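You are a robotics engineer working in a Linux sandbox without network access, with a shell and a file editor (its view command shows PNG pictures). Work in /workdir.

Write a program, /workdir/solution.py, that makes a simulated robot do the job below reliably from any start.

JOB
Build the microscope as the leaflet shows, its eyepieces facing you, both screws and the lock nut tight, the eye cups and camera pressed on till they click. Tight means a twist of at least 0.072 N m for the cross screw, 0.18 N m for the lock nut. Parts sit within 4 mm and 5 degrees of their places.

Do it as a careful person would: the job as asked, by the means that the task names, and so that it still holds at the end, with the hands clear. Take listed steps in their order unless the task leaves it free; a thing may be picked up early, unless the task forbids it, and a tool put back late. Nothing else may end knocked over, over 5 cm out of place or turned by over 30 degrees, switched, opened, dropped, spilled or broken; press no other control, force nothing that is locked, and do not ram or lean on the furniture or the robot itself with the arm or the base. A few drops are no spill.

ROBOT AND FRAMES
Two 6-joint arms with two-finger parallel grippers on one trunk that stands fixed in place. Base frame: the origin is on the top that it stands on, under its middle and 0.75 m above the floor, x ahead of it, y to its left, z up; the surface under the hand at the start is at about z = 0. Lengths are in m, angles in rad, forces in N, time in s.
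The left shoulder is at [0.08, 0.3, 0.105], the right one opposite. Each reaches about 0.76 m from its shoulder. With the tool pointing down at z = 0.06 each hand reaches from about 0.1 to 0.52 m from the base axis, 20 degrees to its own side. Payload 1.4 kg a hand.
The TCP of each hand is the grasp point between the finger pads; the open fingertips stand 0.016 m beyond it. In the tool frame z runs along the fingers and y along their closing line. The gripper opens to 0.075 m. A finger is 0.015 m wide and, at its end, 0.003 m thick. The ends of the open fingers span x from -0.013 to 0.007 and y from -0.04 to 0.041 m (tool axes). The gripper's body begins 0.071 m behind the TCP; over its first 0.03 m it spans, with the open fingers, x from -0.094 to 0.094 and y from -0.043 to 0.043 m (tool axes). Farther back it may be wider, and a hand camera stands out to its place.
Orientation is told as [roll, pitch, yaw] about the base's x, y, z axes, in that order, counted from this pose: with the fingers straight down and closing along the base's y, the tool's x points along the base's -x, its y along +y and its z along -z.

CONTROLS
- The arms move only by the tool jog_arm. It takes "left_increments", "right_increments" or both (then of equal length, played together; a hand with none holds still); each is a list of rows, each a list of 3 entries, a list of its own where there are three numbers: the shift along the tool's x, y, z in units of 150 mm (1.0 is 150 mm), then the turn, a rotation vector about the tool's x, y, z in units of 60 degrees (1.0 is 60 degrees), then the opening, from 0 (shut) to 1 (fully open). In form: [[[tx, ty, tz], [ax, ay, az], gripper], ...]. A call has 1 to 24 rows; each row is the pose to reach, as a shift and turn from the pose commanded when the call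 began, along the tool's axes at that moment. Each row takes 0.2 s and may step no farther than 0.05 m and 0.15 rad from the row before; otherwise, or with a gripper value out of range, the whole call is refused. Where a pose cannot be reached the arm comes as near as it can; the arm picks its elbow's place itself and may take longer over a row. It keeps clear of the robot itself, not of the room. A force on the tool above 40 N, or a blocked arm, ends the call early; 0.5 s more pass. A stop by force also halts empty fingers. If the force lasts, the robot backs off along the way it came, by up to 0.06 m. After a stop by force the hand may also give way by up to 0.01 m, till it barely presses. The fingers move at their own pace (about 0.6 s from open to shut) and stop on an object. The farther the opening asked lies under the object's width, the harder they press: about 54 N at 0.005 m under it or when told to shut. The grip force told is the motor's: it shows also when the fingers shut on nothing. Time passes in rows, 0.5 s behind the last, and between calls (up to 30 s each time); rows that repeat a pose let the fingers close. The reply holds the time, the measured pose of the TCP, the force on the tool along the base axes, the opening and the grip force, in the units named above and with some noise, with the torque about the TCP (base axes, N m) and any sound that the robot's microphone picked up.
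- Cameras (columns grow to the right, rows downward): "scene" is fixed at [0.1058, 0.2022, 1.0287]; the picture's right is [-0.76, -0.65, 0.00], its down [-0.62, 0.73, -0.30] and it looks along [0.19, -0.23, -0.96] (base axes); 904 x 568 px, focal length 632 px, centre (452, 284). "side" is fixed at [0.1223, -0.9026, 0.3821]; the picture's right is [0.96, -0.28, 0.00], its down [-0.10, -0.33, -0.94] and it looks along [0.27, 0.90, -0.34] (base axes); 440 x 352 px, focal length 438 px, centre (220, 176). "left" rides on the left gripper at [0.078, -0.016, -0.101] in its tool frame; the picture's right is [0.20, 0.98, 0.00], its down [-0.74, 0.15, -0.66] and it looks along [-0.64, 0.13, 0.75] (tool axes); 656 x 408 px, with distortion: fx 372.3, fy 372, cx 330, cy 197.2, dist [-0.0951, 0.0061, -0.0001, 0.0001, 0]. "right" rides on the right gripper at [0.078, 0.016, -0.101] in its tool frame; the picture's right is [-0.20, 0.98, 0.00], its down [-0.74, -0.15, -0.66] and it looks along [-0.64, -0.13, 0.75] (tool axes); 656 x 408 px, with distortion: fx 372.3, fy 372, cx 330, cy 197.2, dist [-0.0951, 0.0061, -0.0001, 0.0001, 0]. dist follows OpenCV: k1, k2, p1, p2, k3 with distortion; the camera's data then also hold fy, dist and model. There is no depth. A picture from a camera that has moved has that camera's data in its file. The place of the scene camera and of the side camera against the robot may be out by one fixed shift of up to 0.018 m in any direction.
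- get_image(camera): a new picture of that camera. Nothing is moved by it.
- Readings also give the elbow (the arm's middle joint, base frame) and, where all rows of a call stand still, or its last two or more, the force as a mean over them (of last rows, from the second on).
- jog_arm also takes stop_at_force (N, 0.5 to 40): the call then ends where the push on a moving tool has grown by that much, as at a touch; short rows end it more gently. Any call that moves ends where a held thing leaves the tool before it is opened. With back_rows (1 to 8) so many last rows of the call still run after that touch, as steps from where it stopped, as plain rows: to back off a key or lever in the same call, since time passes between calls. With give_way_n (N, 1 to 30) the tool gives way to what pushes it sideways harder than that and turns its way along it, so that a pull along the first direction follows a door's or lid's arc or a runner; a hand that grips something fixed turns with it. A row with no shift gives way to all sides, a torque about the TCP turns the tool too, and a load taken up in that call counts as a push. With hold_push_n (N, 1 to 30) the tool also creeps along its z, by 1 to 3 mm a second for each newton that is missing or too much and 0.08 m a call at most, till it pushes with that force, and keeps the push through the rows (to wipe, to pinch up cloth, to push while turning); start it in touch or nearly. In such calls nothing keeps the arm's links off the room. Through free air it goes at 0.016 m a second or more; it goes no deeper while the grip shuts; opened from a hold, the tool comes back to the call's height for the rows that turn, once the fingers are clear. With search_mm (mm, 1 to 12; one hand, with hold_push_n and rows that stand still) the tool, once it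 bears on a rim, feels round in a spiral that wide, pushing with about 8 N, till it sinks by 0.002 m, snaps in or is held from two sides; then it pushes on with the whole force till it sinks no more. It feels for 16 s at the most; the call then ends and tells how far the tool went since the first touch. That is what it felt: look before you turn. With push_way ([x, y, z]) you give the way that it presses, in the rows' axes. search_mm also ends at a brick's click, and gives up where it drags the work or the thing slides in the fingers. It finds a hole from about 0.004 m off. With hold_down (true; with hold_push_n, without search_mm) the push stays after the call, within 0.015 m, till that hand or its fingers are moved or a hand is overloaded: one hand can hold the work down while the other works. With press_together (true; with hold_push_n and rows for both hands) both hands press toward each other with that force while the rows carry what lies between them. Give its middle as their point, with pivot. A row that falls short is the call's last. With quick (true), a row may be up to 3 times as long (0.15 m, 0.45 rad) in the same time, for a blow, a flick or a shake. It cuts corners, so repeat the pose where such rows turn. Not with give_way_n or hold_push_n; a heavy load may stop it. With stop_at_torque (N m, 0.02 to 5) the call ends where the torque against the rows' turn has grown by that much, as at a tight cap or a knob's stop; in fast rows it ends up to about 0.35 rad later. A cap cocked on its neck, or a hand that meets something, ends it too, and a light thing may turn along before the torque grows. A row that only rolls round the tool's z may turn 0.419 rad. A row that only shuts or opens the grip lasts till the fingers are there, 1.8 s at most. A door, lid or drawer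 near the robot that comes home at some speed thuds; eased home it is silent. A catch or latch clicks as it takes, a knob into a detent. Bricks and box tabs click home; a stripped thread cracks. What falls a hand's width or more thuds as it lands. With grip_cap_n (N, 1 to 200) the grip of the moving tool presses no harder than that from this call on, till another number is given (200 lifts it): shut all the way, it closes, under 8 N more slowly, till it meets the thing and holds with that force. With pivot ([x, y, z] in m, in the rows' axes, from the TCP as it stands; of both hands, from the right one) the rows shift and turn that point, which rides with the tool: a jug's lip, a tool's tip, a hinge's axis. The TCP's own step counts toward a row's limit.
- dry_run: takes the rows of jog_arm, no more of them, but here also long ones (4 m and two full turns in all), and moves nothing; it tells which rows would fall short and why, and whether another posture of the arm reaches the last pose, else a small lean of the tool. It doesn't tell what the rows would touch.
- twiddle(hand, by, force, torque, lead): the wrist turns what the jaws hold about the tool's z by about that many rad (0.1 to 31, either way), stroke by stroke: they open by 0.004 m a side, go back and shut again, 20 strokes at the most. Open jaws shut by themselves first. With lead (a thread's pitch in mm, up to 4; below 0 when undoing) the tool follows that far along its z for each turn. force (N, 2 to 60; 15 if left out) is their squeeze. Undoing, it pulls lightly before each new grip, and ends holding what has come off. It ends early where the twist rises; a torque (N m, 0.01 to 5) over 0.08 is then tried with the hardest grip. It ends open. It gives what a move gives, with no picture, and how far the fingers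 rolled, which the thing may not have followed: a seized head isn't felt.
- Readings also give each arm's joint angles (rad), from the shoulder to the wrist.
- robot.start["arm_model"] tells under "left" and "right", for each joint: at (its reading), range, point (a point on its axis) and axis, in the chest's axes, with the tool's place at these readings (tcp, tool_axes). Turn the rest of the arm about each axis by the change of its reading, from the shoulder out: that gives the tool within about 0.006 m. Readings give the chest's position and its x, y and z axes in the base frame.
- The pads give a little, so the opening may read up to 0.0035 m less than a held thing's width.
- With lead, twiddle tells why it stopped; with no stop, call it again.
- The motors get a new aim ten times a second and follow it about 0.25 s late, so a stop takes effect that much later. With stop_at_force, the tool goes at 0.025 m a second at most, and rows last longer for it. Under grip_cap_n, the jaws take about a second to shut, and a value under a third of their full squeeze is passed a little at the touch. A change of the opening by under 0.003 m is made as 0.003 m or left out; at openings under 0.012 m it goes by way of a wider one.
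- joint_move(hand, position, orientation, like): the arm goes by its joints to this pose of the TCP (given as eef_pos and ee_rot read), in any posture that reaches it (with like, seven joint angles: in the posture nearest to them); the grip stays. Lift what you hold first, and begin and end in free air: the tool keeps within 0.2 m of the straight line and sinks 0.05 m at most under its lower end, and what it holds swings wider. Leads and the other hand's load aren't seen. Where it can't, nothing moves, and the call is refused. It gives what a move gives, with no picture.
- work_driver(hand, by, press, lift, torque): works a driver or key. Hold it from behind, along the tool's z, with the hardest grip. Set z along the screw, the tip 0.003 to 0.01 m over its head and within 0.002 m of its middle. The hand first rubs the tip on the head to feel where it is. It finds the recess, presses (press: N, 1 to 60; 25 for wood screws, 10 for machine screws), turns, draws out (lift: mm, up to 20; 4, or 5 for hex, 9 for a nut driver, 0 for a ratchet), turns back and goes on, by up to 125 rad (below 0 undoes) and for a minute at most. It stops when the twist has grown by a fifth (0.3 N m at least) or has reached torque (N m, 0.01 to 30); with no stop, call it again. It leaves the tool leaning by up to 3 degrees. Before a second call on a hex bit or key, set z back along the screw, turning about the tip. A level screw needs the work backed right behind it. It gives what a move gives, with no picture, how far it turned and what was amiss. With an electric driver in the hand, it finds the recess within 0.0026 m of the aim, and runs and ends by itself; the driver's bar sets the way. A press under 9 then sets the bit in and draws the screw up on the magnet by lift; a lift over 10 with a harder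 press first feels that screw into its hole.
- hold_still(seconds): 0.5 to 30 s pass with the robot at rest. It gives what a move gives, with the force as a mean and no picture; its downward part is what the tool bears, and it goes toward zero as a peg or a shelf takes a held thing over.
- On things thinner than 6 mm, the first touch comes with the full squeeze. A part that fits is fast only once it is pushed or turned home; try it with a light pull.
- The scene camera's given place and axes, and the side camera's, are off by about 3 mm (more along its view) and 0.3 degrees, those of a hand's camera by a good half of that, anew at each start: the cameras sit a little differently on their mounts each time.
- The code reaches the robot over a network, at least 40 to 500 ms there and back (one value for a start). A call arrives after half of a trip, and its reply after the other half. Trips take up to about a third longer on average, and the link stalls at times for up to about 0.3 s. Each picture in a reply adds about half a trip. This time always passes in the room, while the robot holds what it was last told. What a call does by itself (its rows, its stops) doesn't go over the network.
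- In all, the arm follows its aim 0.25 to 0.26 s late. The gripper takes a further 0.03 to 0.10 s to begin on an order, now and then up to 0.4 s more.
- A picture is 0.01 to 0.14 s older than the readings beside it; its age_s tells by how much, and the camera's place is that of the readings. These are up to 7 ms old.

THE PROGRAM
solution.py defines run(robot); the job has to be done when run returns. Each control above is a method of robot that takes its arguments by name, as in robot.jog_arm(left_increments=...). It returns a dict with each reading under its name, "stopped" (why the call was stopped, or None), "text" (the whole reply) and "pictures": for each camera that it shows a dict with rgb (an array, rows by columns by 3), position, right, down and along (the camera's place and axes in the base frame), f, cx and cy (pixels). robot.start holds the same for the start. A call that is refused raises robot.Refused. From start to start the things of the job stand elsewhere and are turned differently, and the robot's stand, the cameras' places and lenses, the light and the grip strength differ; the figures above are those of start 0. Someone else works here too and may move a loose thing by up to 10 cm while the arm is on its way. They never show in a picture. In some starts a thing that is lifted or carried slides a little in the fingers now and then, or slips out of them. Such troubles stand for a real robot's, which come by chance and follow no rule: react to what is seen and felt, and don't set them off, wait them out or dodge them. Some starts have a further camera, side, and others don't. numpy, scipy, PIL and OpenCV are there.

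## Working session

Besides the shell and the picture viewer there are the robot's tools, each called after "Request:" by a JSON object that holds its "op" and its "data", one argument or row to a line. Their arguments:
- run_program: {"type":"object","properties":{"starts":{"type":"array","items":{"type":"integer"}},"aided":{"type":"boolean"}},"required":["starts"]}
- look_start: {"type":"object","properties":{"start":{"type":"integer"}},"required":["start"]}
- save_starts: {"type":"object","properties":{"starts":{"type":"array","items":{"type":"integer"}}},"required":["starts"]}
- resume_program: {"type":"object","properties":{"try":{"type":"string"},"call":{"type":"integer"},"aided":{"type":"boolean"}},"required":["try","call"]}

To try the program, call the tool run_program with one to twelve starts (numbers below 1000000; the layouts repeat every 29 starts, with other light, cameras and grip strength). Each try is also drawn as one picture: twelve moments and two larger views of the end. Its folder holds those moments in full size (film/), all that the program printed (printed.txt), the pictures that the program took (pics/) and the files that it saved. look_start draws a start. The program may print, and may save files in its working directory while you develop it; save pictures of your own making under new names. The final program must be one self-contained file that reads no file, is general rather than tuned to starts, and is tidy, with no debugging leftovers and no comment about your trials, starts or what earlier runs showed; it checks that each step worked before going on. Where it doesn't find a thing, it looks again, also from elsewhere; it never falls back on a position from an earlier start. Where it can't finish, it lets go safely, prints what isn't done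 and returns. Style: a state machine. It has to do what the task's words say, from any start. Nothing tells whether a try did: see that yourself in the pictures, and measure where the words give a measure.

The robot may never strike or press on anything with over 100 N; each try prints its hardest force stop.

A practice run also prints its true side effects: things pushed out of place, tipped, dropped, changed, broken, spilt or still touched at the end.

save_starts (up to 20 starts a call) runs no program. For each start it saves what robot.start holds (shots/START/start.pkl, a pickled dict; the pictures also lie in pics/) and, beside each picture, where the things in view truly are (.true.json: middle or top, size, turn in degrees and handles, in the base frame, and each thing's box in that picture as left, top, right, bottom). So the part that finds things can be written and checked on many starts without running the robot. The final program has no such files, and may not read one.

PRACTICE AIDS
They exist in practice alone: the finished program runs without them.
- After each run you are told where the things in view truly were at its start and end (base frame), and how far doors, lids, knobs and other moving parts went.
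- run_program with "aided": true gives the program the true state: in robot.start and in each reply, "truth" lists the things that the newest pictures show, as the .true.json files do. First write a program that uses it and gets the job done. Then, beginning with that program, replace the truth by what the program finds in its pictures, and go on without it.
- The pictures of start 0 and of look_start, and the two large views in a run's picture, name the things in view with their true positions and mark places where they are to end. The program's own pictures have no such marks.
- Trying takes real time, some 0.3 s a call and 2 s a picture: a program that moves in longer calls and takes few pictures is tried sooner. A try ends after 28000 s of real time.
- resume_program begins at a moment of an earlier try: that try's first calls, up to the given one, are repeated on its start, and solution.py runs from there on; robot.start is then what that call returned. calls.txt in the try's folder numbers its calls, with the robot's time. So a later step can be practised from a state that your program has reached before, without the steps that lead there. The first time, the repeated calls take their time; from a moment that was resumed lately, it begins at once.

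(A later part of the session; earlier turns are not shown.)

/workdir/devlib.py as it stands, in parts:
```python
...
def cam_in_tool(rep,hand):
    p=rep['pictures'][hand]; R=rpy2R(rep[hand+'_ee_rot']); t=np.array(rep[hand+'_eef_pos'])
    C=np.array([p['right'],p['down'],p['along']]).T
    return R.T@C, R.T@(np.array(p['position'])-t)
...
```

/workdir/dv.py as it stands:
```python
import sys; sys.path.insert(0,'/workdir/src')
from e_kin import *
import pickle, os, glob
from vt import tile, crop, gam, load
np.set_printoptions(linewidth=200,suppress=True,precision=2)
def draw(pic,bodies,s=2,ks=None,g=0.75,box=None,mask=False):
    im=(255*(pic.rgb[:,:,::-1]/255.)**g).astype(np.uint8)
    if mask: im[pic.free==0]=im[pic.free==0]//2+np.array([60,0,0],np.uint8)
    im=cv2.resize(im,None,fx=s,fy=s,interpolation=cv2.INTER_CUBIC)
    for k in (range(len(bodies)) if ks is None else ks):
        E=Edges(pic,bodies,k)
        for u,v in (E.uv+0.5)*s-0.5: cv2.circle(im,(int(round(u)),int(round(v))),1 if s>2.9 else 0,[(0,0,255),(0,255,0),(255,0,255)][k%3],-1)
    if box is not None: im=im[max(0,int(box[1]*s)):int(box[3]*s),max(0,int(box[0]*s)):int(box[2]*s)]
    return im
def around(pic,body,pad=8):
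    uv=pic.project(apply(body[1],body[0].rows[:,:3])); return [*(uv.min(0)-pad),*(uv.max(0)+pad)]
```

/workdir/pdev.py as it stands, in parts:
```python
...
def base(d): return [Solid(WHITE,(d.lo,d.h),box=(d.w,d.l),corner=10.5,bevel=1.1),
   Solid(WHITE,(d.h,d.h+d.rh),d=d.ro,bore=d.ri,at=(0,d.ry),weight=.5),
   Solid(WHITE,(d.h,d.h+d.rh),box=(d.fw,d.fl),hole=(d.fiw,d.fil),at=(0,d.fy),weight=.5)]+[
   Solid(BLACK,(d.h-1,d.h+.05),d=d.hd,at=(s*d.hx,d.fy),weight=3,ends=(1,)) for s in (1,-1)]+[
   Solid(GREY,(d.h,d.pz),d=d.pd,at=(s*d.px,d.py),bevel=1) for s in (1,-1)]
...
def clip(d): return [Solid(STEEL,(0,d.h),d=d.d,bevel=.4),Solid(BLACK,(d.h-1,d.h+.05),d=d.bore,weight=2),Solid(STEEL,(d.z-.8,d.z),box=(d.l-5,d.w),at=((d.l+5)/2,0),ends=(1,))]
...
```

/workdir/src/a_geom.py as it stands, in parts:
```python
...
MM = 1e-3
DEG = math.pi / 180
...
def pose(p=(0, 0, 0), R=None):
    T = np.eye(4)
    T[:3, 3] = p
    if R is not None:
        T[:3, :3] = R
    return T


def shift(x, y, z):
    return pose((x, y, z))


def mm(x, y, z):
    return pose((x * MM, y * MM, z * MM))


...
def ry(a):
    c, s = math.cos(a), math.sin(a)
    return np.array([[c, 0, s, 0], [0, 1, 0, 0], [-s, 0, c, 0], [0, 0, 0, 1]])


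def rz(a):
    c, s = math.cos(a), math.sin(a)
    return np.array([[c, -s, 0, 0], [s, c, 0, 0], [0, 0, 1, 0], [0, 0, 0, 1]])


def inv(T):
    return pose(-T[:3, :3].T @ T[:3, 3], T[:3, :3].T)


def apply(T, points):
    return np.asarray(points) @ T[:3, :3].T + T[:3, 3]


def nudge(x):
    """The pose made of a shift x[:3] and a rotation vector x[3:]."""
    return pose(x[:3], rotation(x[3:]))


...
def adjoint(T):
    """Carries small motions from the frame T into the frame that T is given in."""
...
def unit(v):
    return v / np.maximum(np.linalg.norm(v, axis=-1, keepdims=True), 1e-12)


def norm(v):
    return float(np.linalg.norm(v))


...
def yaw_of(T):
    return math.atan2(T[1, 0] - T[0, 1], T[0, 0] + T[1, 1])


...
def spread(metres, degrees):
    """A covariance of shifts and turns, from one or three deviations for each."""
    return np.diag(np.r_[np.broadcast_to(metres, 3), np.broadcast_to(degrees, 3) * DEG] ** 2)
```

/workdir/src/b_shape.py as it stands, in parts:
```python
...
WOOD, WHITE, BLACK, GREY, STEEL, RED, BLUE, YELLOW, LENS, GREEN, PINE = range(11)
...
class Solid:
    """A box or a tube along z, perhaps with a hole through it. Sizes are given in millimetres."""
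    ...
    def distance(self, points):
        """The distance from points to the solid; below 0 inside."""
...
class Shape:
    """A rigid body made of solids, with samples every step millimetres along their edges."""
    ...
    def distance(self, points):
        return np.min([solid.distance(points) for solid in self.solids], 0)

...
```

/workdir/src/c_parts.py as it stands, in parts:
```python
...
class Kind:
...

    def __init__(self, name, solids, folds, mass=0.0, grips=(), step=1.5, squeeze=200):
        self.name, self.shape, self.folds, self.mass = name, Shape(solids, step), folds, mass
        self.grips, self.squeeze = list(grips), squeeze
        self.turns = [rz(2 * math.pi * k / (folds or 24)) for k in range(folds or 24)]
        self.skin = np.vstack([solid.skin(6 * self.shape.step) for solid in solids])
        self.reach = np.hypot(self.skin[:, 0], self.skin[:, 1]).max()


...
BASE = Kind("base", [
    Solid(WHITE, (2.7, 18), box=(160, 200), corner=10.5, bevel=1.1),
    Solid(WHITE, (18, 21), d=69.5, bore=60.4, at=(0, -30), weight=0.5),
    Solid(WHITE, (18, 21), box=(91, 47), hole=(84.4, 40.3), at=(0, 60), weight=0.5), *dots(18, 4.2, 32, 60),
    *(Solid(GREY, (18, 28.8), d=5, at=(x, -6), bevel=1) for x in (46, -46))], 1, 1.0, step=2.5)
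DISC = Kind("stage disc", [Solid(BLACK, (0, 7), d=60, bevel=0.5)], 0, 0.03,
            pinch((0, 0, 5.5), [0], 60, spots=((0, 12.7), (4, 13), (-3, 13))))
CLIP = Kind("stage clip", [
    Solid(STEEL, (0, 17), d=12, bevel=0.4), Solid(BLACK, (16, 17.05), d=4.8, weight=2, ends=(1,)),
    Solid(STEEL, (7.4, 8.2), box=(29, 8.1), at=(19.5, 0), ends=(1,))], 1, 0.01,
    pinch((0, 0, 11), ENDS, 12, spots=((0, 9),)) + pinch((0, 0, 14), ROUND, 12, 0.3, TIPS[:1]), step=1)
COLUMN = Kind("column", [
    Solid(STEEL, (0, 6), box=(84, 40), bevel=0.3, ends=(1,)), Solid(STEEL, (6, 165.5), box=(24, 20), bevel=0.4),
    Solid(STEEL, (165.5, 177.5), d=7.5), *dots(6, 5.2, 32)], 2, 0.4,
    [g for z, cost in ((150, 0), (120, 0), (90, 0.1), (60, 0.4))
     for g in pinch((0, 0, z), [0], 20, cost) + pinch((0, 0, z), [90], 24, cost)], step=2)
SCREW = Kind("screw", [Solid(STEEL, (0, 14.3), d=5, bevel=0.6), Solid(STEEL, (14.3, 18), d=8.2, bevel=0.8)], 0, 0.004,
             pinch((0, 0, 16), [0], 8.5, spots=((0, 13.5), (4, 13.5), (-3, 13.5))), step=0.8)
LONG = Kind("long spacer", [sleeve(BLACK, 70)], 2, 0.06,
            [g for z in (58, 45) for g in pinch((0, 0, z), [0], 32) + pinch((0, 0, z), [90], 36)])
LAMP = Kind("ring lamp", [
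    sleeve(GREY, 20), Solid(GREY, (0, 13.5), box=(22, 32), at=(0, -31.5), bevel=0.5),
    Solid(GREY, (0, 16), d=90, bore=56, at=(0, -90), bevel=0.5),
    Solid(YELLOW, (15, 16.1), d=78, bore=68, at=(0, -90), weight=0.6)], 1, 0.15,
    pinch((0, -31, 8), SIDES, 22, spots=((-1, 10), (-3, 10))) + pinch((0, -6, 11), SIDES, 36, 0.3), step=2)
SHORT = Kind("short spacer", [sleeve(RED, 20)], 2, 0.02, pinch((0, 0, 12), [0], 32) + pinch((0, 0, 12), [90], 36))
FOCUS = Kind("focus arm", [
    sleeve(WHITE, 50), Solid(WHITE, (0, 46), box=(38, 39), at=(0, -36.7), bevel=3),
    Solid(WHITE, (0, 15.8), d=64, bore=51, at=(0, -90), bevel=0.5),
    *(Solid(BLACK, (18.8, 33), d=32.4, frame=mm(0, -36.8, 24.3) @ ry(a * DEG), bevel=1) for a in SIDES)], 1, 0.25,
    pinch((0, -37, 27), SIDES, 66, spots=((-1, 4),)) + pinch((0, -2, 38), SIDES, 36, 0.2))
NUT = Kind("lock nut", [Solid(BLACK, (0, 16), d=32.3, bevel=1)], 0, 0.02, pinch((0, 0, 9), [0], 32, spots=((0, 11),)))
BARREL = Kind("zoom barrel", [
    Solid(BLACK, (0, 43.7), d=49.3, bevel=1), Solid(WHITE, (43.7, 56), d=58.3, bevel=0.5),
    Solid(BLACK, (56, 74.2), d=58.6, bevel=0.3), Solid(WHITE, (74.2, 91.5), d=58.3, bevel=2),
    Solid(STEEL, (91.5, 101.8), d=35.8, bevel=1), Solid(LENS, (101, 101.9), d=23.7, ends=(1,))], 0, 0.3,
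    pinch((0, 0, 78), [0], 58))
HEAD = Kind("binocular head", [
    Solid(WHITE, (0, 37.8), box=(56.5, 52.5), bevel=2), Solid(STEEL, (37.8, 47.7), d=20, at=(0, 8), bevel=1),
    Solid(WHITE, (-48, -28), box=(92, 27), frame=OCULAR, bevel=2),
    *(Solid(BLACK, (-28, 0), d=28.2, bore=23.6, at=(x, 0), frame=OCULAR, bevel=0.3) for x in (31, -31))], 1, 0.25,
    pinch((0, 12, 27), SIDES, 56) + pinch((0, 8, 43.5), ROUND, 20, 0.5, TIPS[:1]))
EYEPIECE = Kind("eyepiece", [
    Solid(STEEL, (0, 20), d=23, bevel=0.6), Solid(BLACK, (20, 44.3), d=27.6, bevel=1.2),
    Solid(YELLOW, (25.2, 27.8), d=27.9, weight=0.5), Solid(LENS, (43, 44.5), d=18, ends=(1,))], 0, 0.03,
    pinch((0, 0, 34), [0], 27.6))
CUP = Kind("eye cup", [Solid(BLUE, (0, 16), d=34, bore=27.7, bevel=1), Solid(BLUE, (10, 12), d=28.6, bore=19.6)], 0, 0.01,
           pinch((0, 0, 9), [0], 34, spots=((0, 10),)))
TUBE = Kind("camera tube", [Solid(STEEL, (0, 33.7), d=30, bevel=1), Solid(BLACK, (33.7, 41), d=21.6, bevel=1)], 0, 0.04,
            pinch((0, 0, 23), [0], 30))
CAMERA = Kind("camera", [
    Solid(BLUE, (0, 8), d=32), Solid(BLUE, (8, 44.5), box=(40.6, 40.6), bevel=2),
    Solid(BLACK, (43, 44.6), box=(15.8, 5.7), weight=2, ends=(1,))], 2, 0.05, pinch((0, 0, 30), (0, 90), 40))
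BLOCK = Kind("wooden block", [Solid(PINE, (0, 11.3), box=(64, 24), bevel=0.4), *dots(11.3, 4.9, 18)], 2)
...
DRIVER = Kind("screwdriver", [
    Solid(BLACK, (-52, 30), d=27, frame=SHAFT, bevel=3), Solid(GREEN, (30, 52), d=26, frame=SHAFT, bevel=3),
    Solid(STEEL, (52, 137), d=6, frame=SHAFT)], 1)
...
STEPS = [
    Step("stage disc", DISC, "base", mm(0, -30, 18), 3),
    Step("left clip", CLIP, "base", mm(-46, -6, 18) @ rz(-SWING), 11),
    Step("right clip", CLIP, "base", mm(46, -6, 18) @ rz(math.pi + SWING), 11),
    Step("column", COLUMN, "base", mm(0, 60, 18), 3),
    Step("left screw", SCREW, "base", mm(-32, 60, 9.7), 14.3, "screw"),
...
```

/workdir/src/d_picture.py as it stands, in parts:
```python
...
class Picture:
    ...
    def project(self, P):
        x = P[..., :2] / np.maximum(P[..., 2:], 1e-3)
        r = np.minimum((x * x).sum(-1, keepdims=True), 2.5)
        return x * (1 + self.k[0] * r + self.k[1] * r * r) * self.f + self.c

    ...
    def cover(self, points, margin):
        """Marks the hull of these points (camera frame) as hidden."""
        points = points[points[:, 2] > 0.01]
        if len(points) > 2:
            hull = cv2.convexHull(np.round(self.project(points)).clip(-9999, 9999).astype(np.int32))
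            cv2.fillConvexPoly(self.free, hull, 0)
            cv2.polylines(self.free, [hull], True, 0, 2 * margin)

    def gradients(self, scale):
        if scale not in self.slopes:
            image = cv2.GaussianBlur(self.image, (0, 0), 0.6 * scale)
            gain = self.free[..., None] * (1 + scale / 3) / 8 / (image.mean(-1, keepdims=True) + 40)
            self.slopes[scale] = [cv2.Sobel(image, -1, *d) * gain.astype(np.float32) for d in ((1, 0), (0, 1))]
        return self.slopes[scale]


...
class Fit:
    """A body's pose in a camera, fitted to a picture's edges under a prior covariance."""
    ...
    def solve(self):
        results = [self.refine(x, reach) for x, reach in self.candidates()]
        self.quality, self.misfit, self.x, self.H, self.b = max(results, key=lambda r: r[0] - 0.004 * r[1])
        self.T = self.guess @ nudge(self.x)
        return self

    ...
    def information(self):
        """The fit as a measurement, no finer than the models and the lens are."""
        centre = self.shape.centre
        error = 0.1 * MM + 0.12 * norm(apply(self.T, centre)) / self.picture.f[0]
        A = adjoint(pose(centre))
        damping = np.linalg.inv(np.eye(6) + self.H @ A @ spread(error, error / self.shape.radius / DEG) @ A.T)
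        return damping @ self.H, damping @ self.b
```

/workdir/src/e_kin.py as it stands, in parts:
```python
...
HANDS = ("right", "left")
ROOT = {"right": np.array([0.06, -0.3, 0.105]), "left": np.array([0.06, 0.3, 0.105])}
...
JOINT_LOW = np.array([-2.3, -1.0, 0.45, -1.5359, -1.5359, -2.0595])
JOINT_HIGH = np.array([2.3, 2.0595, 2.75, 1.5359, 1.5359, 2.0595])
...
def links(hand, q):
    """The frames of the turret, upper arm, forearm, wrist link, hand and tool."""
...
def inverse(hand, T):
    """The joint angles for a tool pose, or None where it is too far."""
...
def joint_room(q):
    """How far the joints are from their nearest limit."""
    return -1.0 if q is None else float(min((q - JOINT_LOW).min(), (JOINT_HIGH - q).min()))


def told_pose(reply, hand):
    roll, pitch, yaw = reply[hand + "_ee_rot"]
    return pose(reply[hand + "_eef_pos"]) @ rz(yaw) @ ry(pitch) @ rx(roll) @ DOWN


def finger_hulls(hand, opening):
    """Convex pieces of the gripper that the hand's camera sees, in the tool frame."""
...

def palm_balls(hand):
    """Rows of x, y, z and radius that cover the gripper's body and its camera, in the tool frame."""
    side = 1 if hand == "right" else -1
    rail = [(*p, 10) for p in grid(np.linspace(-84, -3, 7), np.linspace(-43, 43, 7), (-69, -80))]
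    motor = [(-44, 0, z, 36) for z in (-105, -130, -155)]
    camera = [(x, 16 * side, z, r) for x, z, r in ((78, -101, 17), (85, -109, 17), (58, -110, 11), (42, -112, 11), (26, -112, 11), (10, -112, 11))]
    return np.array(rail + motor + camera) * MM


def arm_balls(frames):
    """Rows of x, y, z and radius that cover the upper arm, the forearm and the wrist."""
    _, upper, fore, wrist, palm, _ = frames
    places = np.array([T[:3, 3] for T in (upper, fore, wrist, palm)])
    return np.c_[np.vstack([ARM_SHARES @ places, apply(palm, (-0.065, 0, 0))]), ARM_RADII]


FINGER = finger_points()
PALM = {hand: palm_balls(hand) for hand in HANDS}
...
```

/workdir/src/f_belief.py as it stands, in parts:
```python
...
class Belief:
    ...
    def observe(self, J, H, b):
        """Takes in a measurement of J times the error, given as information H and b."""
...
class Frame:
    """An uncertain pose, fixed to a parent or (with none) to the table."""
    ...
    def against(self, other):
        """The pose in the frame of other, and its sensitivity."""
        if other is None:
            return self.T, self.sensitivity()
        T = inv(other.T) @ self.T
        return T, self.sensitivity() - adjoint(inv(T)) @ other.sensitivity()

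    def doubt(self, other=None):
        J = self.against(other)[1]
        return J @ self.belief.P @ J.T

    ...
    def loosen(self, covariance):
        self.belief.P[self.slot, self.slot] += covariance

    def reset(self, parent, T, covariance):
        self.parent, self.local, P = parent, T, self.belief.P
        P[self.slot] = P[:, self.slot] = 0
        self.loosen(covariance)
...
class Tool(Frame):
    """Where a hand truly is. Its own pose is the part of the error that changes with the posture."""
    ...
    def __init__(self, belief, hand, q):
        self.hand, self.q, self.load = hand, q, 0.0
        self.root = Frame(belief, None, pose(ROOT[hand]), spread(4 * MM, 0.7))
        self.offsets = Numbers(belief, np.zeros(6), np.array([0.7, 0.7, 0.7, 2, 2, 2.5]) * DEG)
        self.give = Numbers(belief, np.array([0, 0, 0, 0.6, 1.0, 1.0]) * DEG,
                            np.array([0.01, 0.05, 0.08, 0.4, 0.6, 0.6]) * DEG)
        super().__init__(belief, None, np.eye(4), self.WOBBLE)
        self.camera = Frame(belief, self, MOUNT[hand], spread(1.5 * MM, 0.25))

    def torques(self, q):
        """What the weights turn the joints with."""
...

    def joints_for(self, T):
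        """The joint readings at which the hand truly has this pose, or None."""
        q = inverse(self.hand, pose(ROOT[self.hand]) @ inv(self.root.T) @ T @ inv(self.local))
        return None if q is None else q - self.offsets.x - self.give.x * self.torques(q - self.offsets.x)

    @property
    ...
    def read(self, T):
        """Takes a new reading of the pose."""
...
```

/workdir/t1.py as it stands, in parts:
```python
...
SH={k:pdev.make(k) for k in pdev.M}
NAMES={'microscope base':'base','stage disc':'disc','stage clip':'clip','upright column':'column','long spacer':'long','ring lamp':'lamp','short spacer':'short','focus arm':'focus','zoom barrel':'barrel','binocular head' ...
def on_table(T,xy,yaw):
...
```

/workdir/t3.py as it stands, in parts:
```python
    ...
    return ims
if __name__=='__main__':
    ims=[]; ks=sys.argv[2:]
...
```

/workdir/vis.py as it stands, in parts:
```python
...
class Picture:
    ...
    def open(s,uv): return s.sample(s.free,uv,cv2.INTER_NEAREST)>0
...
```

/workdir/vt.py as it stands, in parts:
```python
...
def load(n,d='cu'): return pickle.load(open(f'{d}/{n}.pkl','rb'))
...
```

View /workdir/v/a.png

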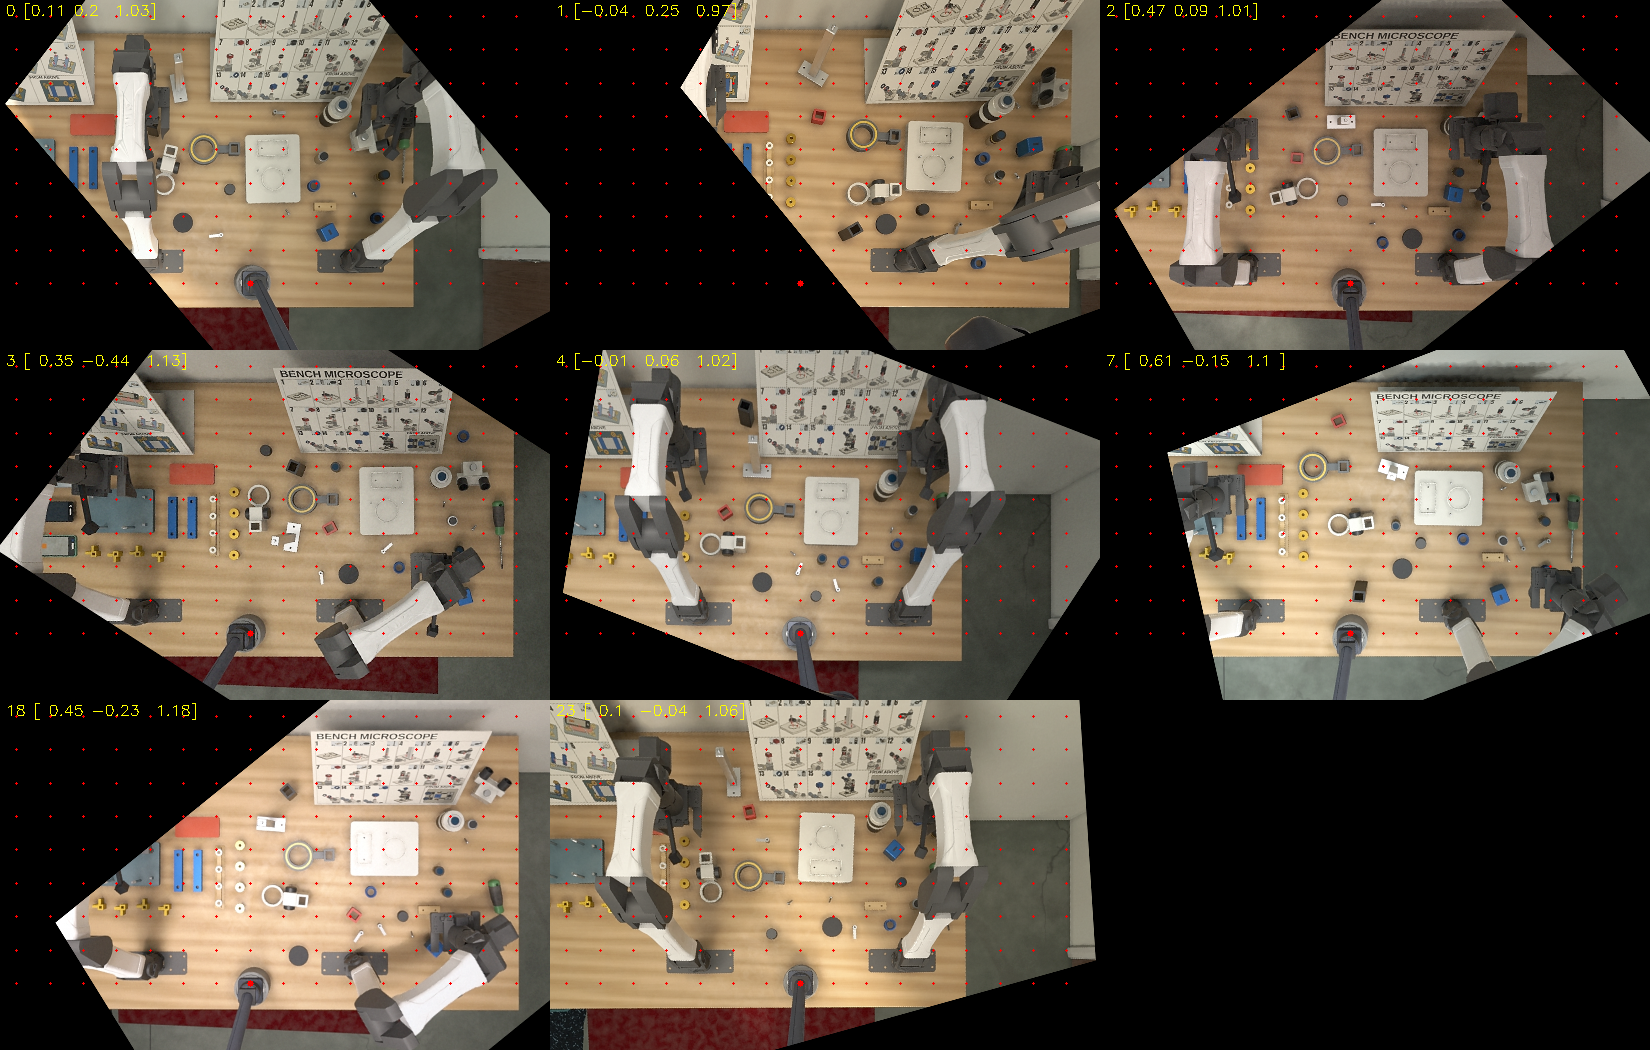

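```bash
cd /workdir; cat > src/g_world.py <<'EOF'
from f_belief import *
# ---------------------------------------------------------------------------------------------
# The things on the table, followed from picture to picture.


def on_table(T, metres, degrees):
    """The covariance of a thing that rests on the table and may slide and turn there."""
    A = adjoint(inv(T) @ shift(T[0, 3], T[1, 3], 0))
    return A @ spread((metres, metres, 0.05 * MM), np.array([0.03, 0.03, degrees])) @ A.T


def loosely(shape, metres, degrees):
    """The covariance of a thing that may shift any way and turn about its middle."""
    A = adjoint(pose(shape.centre))
    return A @ spread(metres, degrees) @ A.T


class Thing(Frame):
    """A thing is loose while it has no parent; else it is in a hand or built in."""

    def __init__(self, belief, kind):
        super().__init__(belief, None, np.eye(4), np.zeros((6, 6)))
        self.kind, self.shape, self.known, self.misses = kind, kind.shape, False, 0

    def put(self, T, metres, degrees):
        self.reset(None, T, on_table(T, metres, degrees))
        self.known, self.misses = True, 0

    def nudged(self):
        """The covariance of an unnoticed push or slip."""
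        if self.parent is None:
            return on_table(self.T, 5 * MM, 6 if self.kind.folds or self.T[2, 2] < 0.9 else 0.1)
        return loosely(self.shape, 3 * MM, np.array([4, 4, 6 if self.kind.folds else 0.1]))


class View:
    """A picture, the camera that took it, and how well each thing was seen in it."""

    def __init__(self, picture, camera):
        self.picture, self.camera, self.T = picture, camera, camera.T
        self.quality, self.amount = {}, {}

    def shows(self, thing):
        return self.quality.get(thing, 0.0) > SEEN

    def lacks(self, thing):
        return self.amount.get(thing, 0.0) > 20 and self.quality[thing] < SEEN


SEEN = 0.45


class World:
    def __init__(self, start):
        self.belief = Belief()
        self.tools = {hand: Tool(self.belief, hand, inverse(hand, told_pose(start, hand))) for hand in HANDS}
        self.cameras = {hand: tool.camera for hand, tool in self.tools.items()}
        self.cameras["scene"] = Frame(self.belief, None, Picture(start["pictures"]["scene"]).told, spread(10 * MM, 0.5))
        self.things = [Thing(self.belief, kind) for kind in [BASE, *(step.kind for step in STEPS), BLOCK, DRIVER]]
        self.base, self.fixtures = self.things[0], []

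    def known(self):
        return [thing for thing in self.things if thing.known]

    def view(self, data, name):
        """Makes a view of a camera's picture, with the robot masked out."""
        picture, camera = Picture(data), self.cameras[name]
        back = inv(camera.T)
        for hand, tool in self.tools.items():
            if hand == name:
                for hull in finger_hulls(hand, tool.width):
                    picture.cover(apply(inv(camera.local), hull), 4)
            else:
                picture.cover_balls(moved(back, tool.balls(tool.q, tool.width)))
        return View(picture, camera)

    def follow(self, view):
        """Fits the known things to a view, the plainest first, and corrects the belief by them."""
        picture, camera = view.picture, view.camera
        near = [t for t in self.known() if picture.may_show(apply(inv(camera.T) @ t.T, t.shape.centre), t.shape.radius)]

        def fit(thing, extra=0.0):
            back = inv(camera.T)
            bodies = [(t.shape, back @ t.T) for t in [thing] + [t for t in near if t is not thing]]
            return Fit(picture, bodies + [(shape, back @ T) for shape, T in self.fixtures], thing.doubt(camera) + extra)

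        view.amount = {thing: fit(thing).amount for thing in near}
        for thing in sorted(near, key=lambda t: -view.amount[t] * (3 if t is self.base else 1)):
            best = fit(thing)
            view.amount[thing] = best.amount
            if best.amount < 8:
                continue
            if best.solve().quality < 0.7 and best.amount > 15:
                wide = fit(thing, thing.nudged()).solve()
                if wide.quality > max(best.quality + 0.15, 0.55):
                    thing.loosen(thing.nudged())
                    best = wide
            view.quality[thing] = best.quality if best.misfit < 40 else 0.0
            if view.shows(thing):
                self.belief.observe(thing.against(camera)[1], *best.information())
        view.T = camera.T
        return view
EOF
python3 - <<'EOF'
s=open('/workdir/src/d_picture.py').read()
s=s.replace('''    def gradients(self''','''    def cover_balls(self, balls):
        balls = balls[(balls[:, 2] > 0.03) & (np.hypot(balls[:, 0], balls[:, 1]) < 1.5 * balls[:, 2])]
        for uv, (_, _, z, radius) in zip(self.project(balls[:, :3]), balls):
            cv2.circle(self.free, (int(uv[0]), int(uv[1])), int((radius + 7 * MM) * self.f[0] / z + 1), 0, -1)

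    def may_show(self, centre, radius):
        reach = (self.c + 40) / self.f * 1.12 * centre[2] + 1.5 * radius
        return centre[2] > 0 and bool((np.abs(centre[:2]) < reach).all())

    def gradients(self''')
open('/workdir/src/d_picture.py','w').write(s)
s=open('/workdir/src/a_geom.py').read()
s=s.replace('''def nudge(x)''','''def moved(T, balls):
    """Rows of x, y, z and radius, carried by a pose."""
    return np.hstack([apply(T, balls[:, :3]), balls[:, 3:]])


def nudge(x)''')
open('/workdir/src/a_geom.py','w').write(s)
s=open('/workdir/src/e_kin.py').read()
s=s.replace('''def palm_balls(''','''def hand_balls(hand, opening):
    """Rows of x, y, z and radius for the two fingers, then for the rest of the hand, in the tool frame."""
    finger = np.c_[FINGER + (0, opening / 2, 0), np.maximum(-FINGER[:, 2], 0) * 0.03]
    return np.vstack([finger, finger * (1, -1, 1, 1), PALM[hand]])


def palm_balls(''')
open('/workdir/src/e_kin.py','w').write(s)
s=open('/workdir/src/f_belief.py').read()
s=s.replace("self.hand, self.q, self.load = hand, q, 0.0","self.hand, self.q, self.width, self.load = hand, q, 75 * MM, 0.0")
s=s.replace('''    def joints_for(self, T):
        """The joint readings at which the hand truly has this pose, or None."""
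        q = inverse(self.hand, pose(ROOT[self.hand]) @ inv(self.root.T) @ T @ inv(self.local))
        return None if q is None else q - self.offsets.x - self.give.x * self.torques(q - self.offsets.x)
''','''    def frames(self, q):
        """About where the links are at these readings."""
        place = self.root.local @ pose(-ROOT[self.hand])
        return [place @ T for T in links(self.hand, q + self.offsets.x + self.droop)]

    def balls(self, q, opening):
        frames = self.frames(q)
        return np.vstack([moved(frames[5], hand_balls(self.hand, opening)), arm_balls(frames)])

    def rough_joints(self, T):
        """About the readings at which the hand has this pose, or None."""
        q = inverse(self.hand, pose(ROOT[self.hand]) @ inv(self.root.local) @ T)
        return None if q is None else q - self.offsets.x - self.droop

    def joints_for(self, T):
        q = self.rough_joints(T @ inv(self.local))
        return None if q is None else q + self.droop - self.give.x * self.torques(q)

    @property
    def droop(self):
        return self.give.x * (0, 4, 4, 1.2, 0, 0)
''')
open('/workdir/src/f_belief.py','w').write(s)
EOF
cat > src/h_space.py <<'EOF'
from g_world import *
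# ---------------------------------------------------------------------------------------------
# Keeping clear of things, and paths round them.

FAR = 0.03
STAND = Shape([Solid(BLACK, (0, 40), d=120), Solid(BLACK, (0, 900), d=50)], 50)
ARM_FOOT = Shape([Solid(BLACK, (0, 22), box=(80, 204)), Solid(BLACK, (0, 150), d=110)], 50)
ROBOT = [(STAND, np.eye(4))] + [(ARM_FOOT, shift(x, y, 0)) for x, y, _ in ROOT.values()]


class Space:
    """What one arm has to keep clear of: the table, these (shape, pose) pairs and the other arm."""

    def __init__(self, world, hand, bodies):
        self.tool, other = world.tools[hand], world.tools["left" if hand == "right" else "right"]
        frames = other.frames(other.q)
        self.other = np.vstack([arm_balls(frames), [*apply(frames[5], (-0.02, 0, -0.07)), 0.11]])
        self.bodies = [(shape, inv(T)) for shape, T in bodies + world.fixtures + ROBOT]
        self.centres = np.array([apply(inv(back), shape.centre) for shape, back in self.bodies])
        self.radii = np.array([shape.radius for shape, _ in self.bodies])

    def distances(self, balls, count=None):
        """How far each ball is from the first count bodies, up to FAR."""
        P, r = balls[:, :3], balls[:, 3]
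        d = np.minimum(P[:, 2] - r, FAR)
        middle = (P.min(0) + P.max(0)) / 2
        reach = (np.linalg.norm(P - middle, axis=1) + r).max() + FAR
        for k in np.flatnonzero((np.linalg.norm(self.centres - middle, axis=1) < self.radii + reach)[:count]):
            shape, back = self.bodies[k]
            outside = np.maximum(np.abs(apply(back, P) - shape.centre) - (shape.high - shape.centre), 0)
            j = np.flatnonzero(np.sqrt((outside * outside).sum(1)) - r < d)
            if len(j):
                d[j] = np.minimum(d[j], shape.distance(apply(back, P[j])) - r[j])
        for *centre, radius in self.other[np.linalg.norm(self.other[:, :3] - middle, axis=1) < self.other[:, 3] + reach]:
            d = np.minimum(d, np.linalg.norm(P - centre, axis=1) - r - radius - 0.01)
        return d

    def gaps(self, q, opening, load=None, T=None):
        """The clearance of the fingers with their load, and that of the rest of the arm."""
        frames = self.tool.frames(q)
        balls = hand_balls(self.tool.hand, opening)
        if load is not None:
            balls = np.vstack([np.c_[load, np.zeros(len(load))], balls])
        d, n = self.distances(moved(frames[5] if T is None else T, balls)), len(PALM[self.tool.hand])
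        arm = arm_balls(frames)
        hand = moved(frames[5], PALM[self.tool.hand][-7:])
        own = np.linalg.norm(hand[:, None, :3] - arm[:8, :3], axis=2) - hand[:, 3:] - arm[:8, 3] + 0.01
        return d[:-n].min(), min(d[-n:].min(), self.distances(arm[2:], -2).min(), own.min())

    def path(self, start, goal, opening, load=None):
        """Joint waypoints from start to goal, or None."""
        ends = np.array([start, goal])
        tight = np.array([self.gaps(q, opening, load) for q in ends]) - 0.5 * MM

        def free(q):
            away = np.abs(ends - q).max(1, keepdims=True)
            return (self.gaps(q, opening, load) >= np.minimum(tight + 0.04 * away, 0.014).min(0)).all()

        def joined(a, b):
            n = int(np.abs(b - a) @ (0.5, 0.5, 0.4, 0.25, 0.2, 0.13) / 0.012) + 1
            return all(free(a + (b - a) * (k + 1) / n) for k in sorted(range(n), key=lambda k: -((k + 1) & -(k + 1))))

        if joined(start, goal):
            return [goal]
        rng, trees = np.random.default_rng(0), ([(start, None)], [(goal, None)])
        for attempt in range(500):
            side = attempt % 2
            aim = ends[side] + (ends[1 - side] - ends[side]) * rng.uniform(0, 0.7)
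            aim = aim + rng.normal((0, -0.15, -0.1, -0.1, 0, 0), 0.08 + attempt / 400)
            aim, tips = np.clip(aim, JOINT_LOW + 0.08, JOINT_HIGH - 0.08), []
            for tree in (trees[side], trees[1 - side]):
                node = min(tree, key=lambda node: norm(node[0] - aim))
                if not joined(node[0], aim):
                    break
                tips.append((aim, node))
                tree.append(tips[-1])
            if len(tips) == 2:
                first, second = (chain(tip) for tip in tips[::1 - 2 * side])
                points = first[::-1] + second[1:]
                kept = [0]
                while kept[-1] < len(points) - 1:
                    i = kept[-1]
                    kept.append(next(j for j in range(len(points) - 1, i, -1) if j == i + 1 or joined(points[i], points[j])))
                return [points[i] for i in kept[1:]]
        return None


def chain(node):
    return [node[0]] + (chain(node[1]) if node[1] else [])
EOF
cat > src/i_plan.py <<'EOF'
from h_space import *
# ---------------------------------------------------------------------------------------------
# Choosing grips, and places on the table to change them.

UP = np.array([0.0, 0, 1])
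APPROACH, HOVER = 40 * MM, 10 * MM
FINGER_GAP, BODY_GAP, JOINT_GAP = 0.8 * MM, 4 * MM, 0.07


class Stance:
    """A hand at a part: the part's pose, the grip, and the way in which the open hand comes and goes."""

    def __init__(self, hand, T, grip, way, cost):
        self.hand, self.T, self.grip, self.way, self.cost = hand, T, grip, way, cost


def sound_grips(kind):
    """The grips in which nothing but the pads meets the part."""
    def sound(grip):
        balls = moved(grip.T, hand_balls("right", grip.width + 2.5 * MM))
        d = kind.shape.distance(balls[:, :3]) - balls[:, 3] * (balls[:, 3] > 5 * MM)
        return d.min() > 0 and d[2 * len(FINGER):].min() > BODY_GAP
    return [grip for grip in kind.grips if sound(grip)]


class Planner:
    """Plans the handling of one thing. The things in ignored count as taken away."""

    def __init__(self, world, thing, ignored=()):
        self.world, self.thing, self.kind = world, thing, thing.kind
        self.others = [(t.shape, t.T) for t in world.known() if t is not thing and t not in ignored]
        self.spaces = {hand: Space(world, hand, self.others) for hand in HANDS}
        self.grips = sound_grips(self.kind)

    def strain(self, hand, T):
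        """What a tool pose costs the joints; infinite where they don't reach it."""
        q = self.world.tools[hand].rough_joints(T)
        room = joint_room(q)
        return math.inf if room < JOINT_GAP else 0.03 / room + 0.1 * abs(q[4]) + 0.05 * abs(q[5]) + 0.2 * max(1.1 - q[2], 0)

    def crowding(self, hand, poses, opening):
        """What the nearness of things costs along these tool poses; infinite where the hand meets one."""
        space, worst = self.spaces[hand], 0.0
        for T in poses:
            q = space.tool.rough_joints(T)
            if joint_room(q) < JOINT_GAP - 0.03:
                return math.inf
            finger, body = space.gaps(q, opening, T=T)
            if finger < FINGER_GAP or body < BODY_GAP:
                return math.inf
            worst = max(worst, 0.3 * MM / finger + 3 * MM / body)
        return worst

    def stance(self, hand, T, grip, rise, turns=None):
        """The best way to stand at the part in pose T, from where it can be raised by the vector rise."""
        options = sorted((self.strain(hand, T @ turn @ grip.T) + self.strain(hand, pose(rise) @ T @ turn @ grip.T), k)
                         for k, turn in enumerate(turns or self.kind.turns))
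        for strain, k in options:
            if strain == math.inf:
                break
            P = T @ (turns or self.kind.turns)[k]
            tool = P @ grip.T
            shares = np.linspace(0, 1, int(norm(rise) / 0.02) + 2)
            cost = self.crowding(hand, [pose(rise * s) @ tool for s in shares], grip.width)
            for way in (-tool[:3, 2], unit(UP - tool[:3, 2]), UP) if cost < math.inf else ():
                poses = [pose(way * APPROACH * s) @ tool for s in (0, 0.3, 0.6, 1)]
                balls = np.vstack([moved(inv(P) @ X, hand_balls(hand, grip.opening)) for X in poses])
                if (self.kind.shape.distance(balls[:, :3]) - balls[:, 3]).min() > 1.5 * MM:
                    coming = self.crowding(hand, poses, grip.opening)
                    if coming < math.inf:
                        return Stance(hand, P, grip, way, strain / 2 + max(cost, coming))
        return None

    def picks(self, hand, T, grips, most):
        """Up to so many stances from which the part in pose T can be lifted, the best first."""
        found = []
        for grip in sorted(grips, key=lambda g: g.cost + min(self.strain(hand, T @ turn @ g.T) for turn in self.kind.turns)):
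            found += filter(None, [self.stance(hand, T, grip, UP * 2 * HOVER)])
            if len(found) == most:
                break
        return sorted(found, key=lambda s: s.cost + s.grip.cost)

    def fittings(self, hand, seat, depth, grips):
        """The stances at which the part can be brought home to its seat, the best first."""
        found = [self.stance(hand, seat, grip, seat[:3, 2] * (depth + HOVER)) for grip in grips]
        return sorted(filter(None, found), key=lambda s: s.cost + s.grip.cost)

    def spots(self, near, avoid=None):
        """Free places on the table, the nearest to a point and the roomiest first."""
        points = self.world.table()
        if avoid is not None:
            points = points[avoid(points)]
        balls = np.c_[points[:, :2], np.full(len(points), 0.08), np.zeros(len(points))]
        room = np.full(len(points), 0.09)
        for shape, T in self.others + self.world.fixtures + ROBOT:
            for z in (0.004, 0.03):
                balls[:, 2] = z
                room = np.minimum(room, shape.distance(apply(inv(T), balls[:, :3])) + (0.0 if shape.high[2] > 0.03 else 0.01))
        size = min(self.kind.shape.high[:2] - self.kind.shape.centre[:2])
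        order = np.argsort(np.linalg.norm(points[:, :2] - near[:2], axis=1) - 3 * room)
        spots = []
        for p in points[order[room[order] > size + 0.02]]:
            if all(norm(p - other) > 0.035 for other in spots):
                spots.append(p)
        return spots

    def rests(self, spot):
        """The poses in which the part can stand on a spot with room round it."""
        count = 12 // self.kind.folds if self.kind.folds else 1
        centre = self.kind.shape.centre * (1, 1, 0)
        poses = [pose(spot) @ rz(k * math.pi / 6) @ self.kind.rest @ pose(-centre) for k in range(count)]
        skin = np.c_[self.kind.skin, np.zeros(len(self.kind.skin))]
        return [T for T in poses if self.spaces["right"].distances(moved(shift(0, 0, 0.02) @ T, skin)).min() > 0.012
                and min(shape.distance(apply(inv(X) @ T, self.kind.skin)).min() for shape, X in self.others) > 0.012]

    def transfer(self, picks, spots, onward=None):
        """A pick, and a stance to set the part down in, on a spot from which one of the onward grips takes it."""
        for spot in spots[:40]:
            found = []
            for T in self.rests(spot):
                later = self.picks("right", T, onward, 1) if onward else []
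                if onward and not later:
                    continue
                for pick in picks:
                    put = self.stance(pick.hand, T, pick.grip, UP * 2 * HOVER)
                    if put:
                        found.append((pick.cost + pick.grip.cost + put.cost + sum(s.cost + s.grip.cost for s in later), pick, put))
                        break
            if found:
                return min(found, key=lambda f: f[0])[1:]
        return None
EOF
python3 - <<'EOF'
s=open('/workdir/src/c_parts.py').read()
s=s.replace("step=1.5, squeeze=200):","step=1.5, squeeze=200, rest=np.eye(4)):").replace("self.grips, self.squeeze = list(grips), squeeze","self.grips, self.squeeze, self.rest = list(grips), squeeze, rest")
open('/workdir/src/c_parts.py','w').write(s)
EOF
cat > t6.py <<'EOF'
# offline feasibility of the fittings in every layout
from dv import *
from i_plan import *
import json,time
KN={'microscope base':BASE,'stage disc':DISC,'stage clip':CLIP,'upright column':COLUMN,'long spacer':LONG,'ring lamp':LAMP,'short spacer':SHORT,'focus arm':FOCUS,'zoom barrel':BARREL,'binocular head':HEAD,'eyepiece':EYEPIECE,'camera tube':TUBE,'cross screw':SCREW,'lock nut':NUT,'eye cup':CUP,'camera':CAMERA}
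LYING=mm(0,0,2.5)@ry(-83.5*DEG)
def truth_pose(t,kind):
    sh=kind.shape; R=rz(t['yaw']*DEG)
    if kind is SCREW: return shift(*t['centre'][:2],0)@R@mm(9,0,0)@LYING
    return shift(*t['centre'][:2],0)@R@shift(-sh.centre[0],-sh.centre[1],0)
def things_of(x): return x if isinstance(x,list) else x['things']
LEAF=Shape([Solid(WHITE,(0,320),box=(30,440),frame=mm(15,0,0)@ry(30*DEG))],30)
PARK=np.array([1.2,-0.3,1.6,1.0,0,0])
def world(s):
    st=pickle.load(open(f'shots/{s}/start.pkl','rb')); w=World(st)
    for t in things_of(json.load(open(f'shots/{s}/pics/000_scene.true.json'))):
        k=KN.get(t['name'])
        if k: next(x for x in w.things if x.kind is k and not x.known).put(truth_pose(t,k),1e-3,1)
    b=w.base.T; w.fixtures=[(LEAF,shift(max(.525,b[0,3]+.125),b[1,3]-.03,0))]
    w.tools['left'].q=PARK.copy(); w.tools['right'].q=PARK*[-1,1,1,1,1,1]
    return w
def desc(s): 
    T=s.T@s.grip.T; return f"c{s.cost+s.grip.cost:.1f} l{s.grip.lean} w{s.grip.width*1e3:.0f} h{math.degrees(math.atan2(T[1,2],T[0,2])):.0f}{'^' if T[2,0]>0.05 else ''}"
if __name__=='__main__':
  for s in map(int,sys.argv[1:]):
    w=world(s); b=w.base.T
    if abs(yaw_of(b)/DEG+90)>30: w.base.put(shift(*b[:3,3])@rz(-90*DEG),1e-3,1)
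    print('start',s,w.base.T[:2,3],yaw_of(w.base.T)/DEG)
    for t in w.things[1:]: t.known=False
    built={'base':w.base}
    for step,t in zip(STEPS,w.things[1:]):
        t0=time.time(); P=Planner(w,t); seat=built[step.carrier].T@step.seat
        F=P.fittings('right',seat@mm(0,0,1.5 if t.kind is DISC else 0),step.depth,P.grips)
        print(f'  {step.name:15s} {len(P.grips):3d} {len(F):3d} {time.time()-t0:.1f}s',' | '.join(desc(f) for f in F[:4]),' leans',sorted({f.grip.lean for f in F}))
        t.put(seat,1e-3,1); built[step.name]=t
EOF
python3 t6.py 0 5
```

```text
start 0 [ 0.33 -0.06] -89.0
  stage disc       60   4 0.4s c0.6 l0 w60 h0 | c0.6 l0 w60 h0 | c0.6 l0 w60 h0 | c0.6 l0 w60 h0  leans [0]
  left clip       252  55 0.3s c0.4 l8 w12 h63 | c0.4 l16 w12 h63 | c0.4 l0 w12 h0 | c0.4 l0 w12 h0  leans [0, 8, 16, 24, 32, 40, 48, 56]
  right clip      252 101 0.5s c0.4 l0 w12 h0 | c0.4 l0 w12 h0 | c0.4 l0 w12 h0 | c0.4 l0 w12 h0  leans [0, 8, 16, 24, 32, 40, 48, 56]
  column          118  63 0.2s c0.3 l40 w24 h1 | c0.3 l32 w24 h1 | c0.3 l48 w24 h1 | c0.3 l48 w24 h1  leans [16, 24, 32, 40, 48, 56, 64, 72]
  left screw       60   0 0.6s   leans []
  right screw      60   0 0.6s   leans []
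  long spacer      80  13 0.1s c0.5 l64 w36 h1 | c0.5 l72 w32 h91 | c0.6 l56 w32 h91^ | c0.6 l64 w32 h91  leans [40, 48, 56, 64, 72]
  ring lamp        60   1 0.0s c1.0 l32 w22 h1  leans [32]
  short spacer     40   7 0.1s c0.6 l72 w32 h91 | c0.7 l56 w32 h91^ | c0.7 l48 w32 h91^ | c0.7 l64 w32 h91^  leans [24, 32, 40, 48, 56, 64, 72]
  focus arm        71  11 0.1s c0.3 l48 w66 h1 | c0.3 l40 w66 h1 | c0.3 l56 w66 h1 | c0.3 l32 w66 h1  leans [24, 32, 40, 48, 56, 64, 72]
  lock nut         20   7 0.1s c0.6 l24 w32 h31 | c0.6 l32 w32 h31 | c0.7 l32 w32 h91^ | c0.8 l40 w32 h91^  leans [24, 32, 40, 48, 56, 64]
  zoom barrel      20  12 0.1s c0.3 l40 w58 h31 | c0.3 l56 w58 h46 | c0.4 l64 w58 h46 | c0.5 l56 w58 h-14^  leans [24, 32, 40, 48, 56, 64, 72]
  binocular head   89   2 0.1s c0.4 l40 w56 h1 | c0.4 l32 w56 h1  leans [32, 40]
  left eyepiece    20  14 0.1s c0.4 l40 w28 h62^ | c0.4 l32 w28 h49^ | c0.4 l48 w28 h73^ | c0.4 l16 w28 h18  leans [8, 16, 24, 32, 40, 48, 56, 64, 72]
  right eyepiece   20  18 0.1s c0.4 l32 w28 h49^ | c0.4 l64 w28 h81^ | c0.4 l24 w28 h36 | c0.4 l40 w28 h62^  leans [8, 16, 24, 32, 40, 48, 56, 64, 72]
  left eye cup     20  12 0.1s c0.4 l48 w34 h66 | c0.4 l40 w34 h57 | c0.4 l32 w34 h42 | c0.4 l24 w34 h25  leans [16, 24, 32, 40, 48, 56, 64, 72]
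  right eye cup    20  18 0.1s c0.4 l40 w34 h57 | c0.4 l32 w34 h47 | c0.4 l24 w34 h25 | c0.5 l16 w34 h18  leans [8, 16, 24, 32, 40, 48, 56, 64, 72]
  camera tube      20   7 0.1s c0.3 l40 w30 h46 | c0.3 l48 w30 h46 | c0.4 l32 w30 h46 | c0.4 l64 w30 h91  leans [32, 40, 48, 56, 64, 72]
  camera           40   5 0.1s c0.4 l64 w40 h1 | c0.4 l56 w40 h1 | c0.4 l64 w40 h91 | c0.4 l72 w40 h91  leans [56, 64, 72]
start 5 [ 0.4  -0.39] -99.0
  stage disc       60   4 0.4s c0.6 l0 w60 h0 | c0.6 l0 w60 h0 | c0.6 l0 w60 h0 | c0.6 l0 w60 h0  leans [0]
  left clip       252  94 0.5s c0.4 l0 w12 h0 | c0.4 l0 w12 h0 | c0.4 l8 w12 h53 | c0.4 l8 w12 h-127^  leans [0, 8, 16, 24, 32, 40, 48, 56]
  right clip      252  77 0.4s c0.4 l0 w12 h0 | c0.4 l0 w12 h0 | c0.4 l8 w12 h-71 | c0.4 l16 w12 h-71  leans [0, 8, 16, 24, 32, 40, 48, 56]
  column          118  22 0.1s c0.2 l40 w24 h-9 | c0.2 l48 w24 h-9 | c0.2 l40 w24 h-9 | c0.2 l32 w24 h-9  leans [16, 24, 32, 40, 48, 56, 64, 72]
  left screw       60   0 0.6s   leans []
  right screw      60   0 0.7s   leans []
  long spacer      80   2 0.0s c0.5 l64 w36 h-9 | c0.6 l64 w36 h-9  leans [64]
  ring lamp        60   1 0.0s c1.0 l32 w22 h-9  leans [32]
  short spacer     40   0 0.0s   leans []
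  focus arm        71  12 0.1s c0.2 l40 w66 h-9 | c0.2 l48 w66 h-9 | c0.2 l56 w66 h-9 | c0.2 l32 w66 h-9  leans [24, 32, 40, 48, 56, 64, 72]
  lock nut         20   7 0.1s c0.6 l24 w32 h-9 | c0.6 l32 w32 h-9 | c0.7 l64 w32 h51^ | c0.7 l56 w32 h51^  leans [24, 32, 40, 48, 56, 64]
  zoom barrel      20  12 0.1s c0.2 l40 w58 h-9 | c0.2 l48 w58 h-9 | c0.3 l56 w58 h-9 | c0.3 l32 w58 h-9  leans [24, 32, 40, 48, 56, 64, 72]
  binocular head   89   3 0.1s c0.2 l40 w56 h-9 | c0.3 l32 w56 h-9 | c0.4 l24 w56 h-9  leans [24, 32, 40]
  left eyepiece    20  12 0.1s c0.3 l0 w28 h-9 | c0.3 l0 w28 h-9 | c0.3 l8 w28 h-9 | c0.4 l8 w28 h-9  leans [0, 8, 16, 24, 32, 40]
  right eyepiece   20  13 0.1s c0.3 l0 w28 h-9 | c0.3 l0 w28 h-9 | c0.4 l8 w28 h-12 | c0.4 l8 w28 h-18  leans [0, 8, 16, 24, 32, 40, 48]
  left eye cup     20  12 0.1s c0.4 l0 w34 h-9 | c0.4 l0 w34 h-9 | c0.4 l8 w34 h-9 | c0.4 l16 w34 h-9  leans [0, 8, 16, 24, 32, 40]
  right eye cup    20  13 0.1s c0.4 l8 w34 h-12 | c0.4 l0 w34 h-9 | c0.4 l0 w34 h-9 | c0.4 l16 w34 h-14  leans [0, 8, 16, 24, 32, 40, 48]
  camera tube      20   4 0.1s c0.3 l40 w30 h-9 | c0.3 l48 w30 h-9 | c0.4 l32 w30 h-9 | c0.5 l56 w30 h-9  leans [32, 40, 48, 56]
  camera           40   5 0.0s c0.2 l56 w40 h-9 | c0.3 l48 w40 h-9 | c0.3 l64 w40 h-9 | c0.3 l40 w40 h-9  leans [40, 48, 56, 64, 72]
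```

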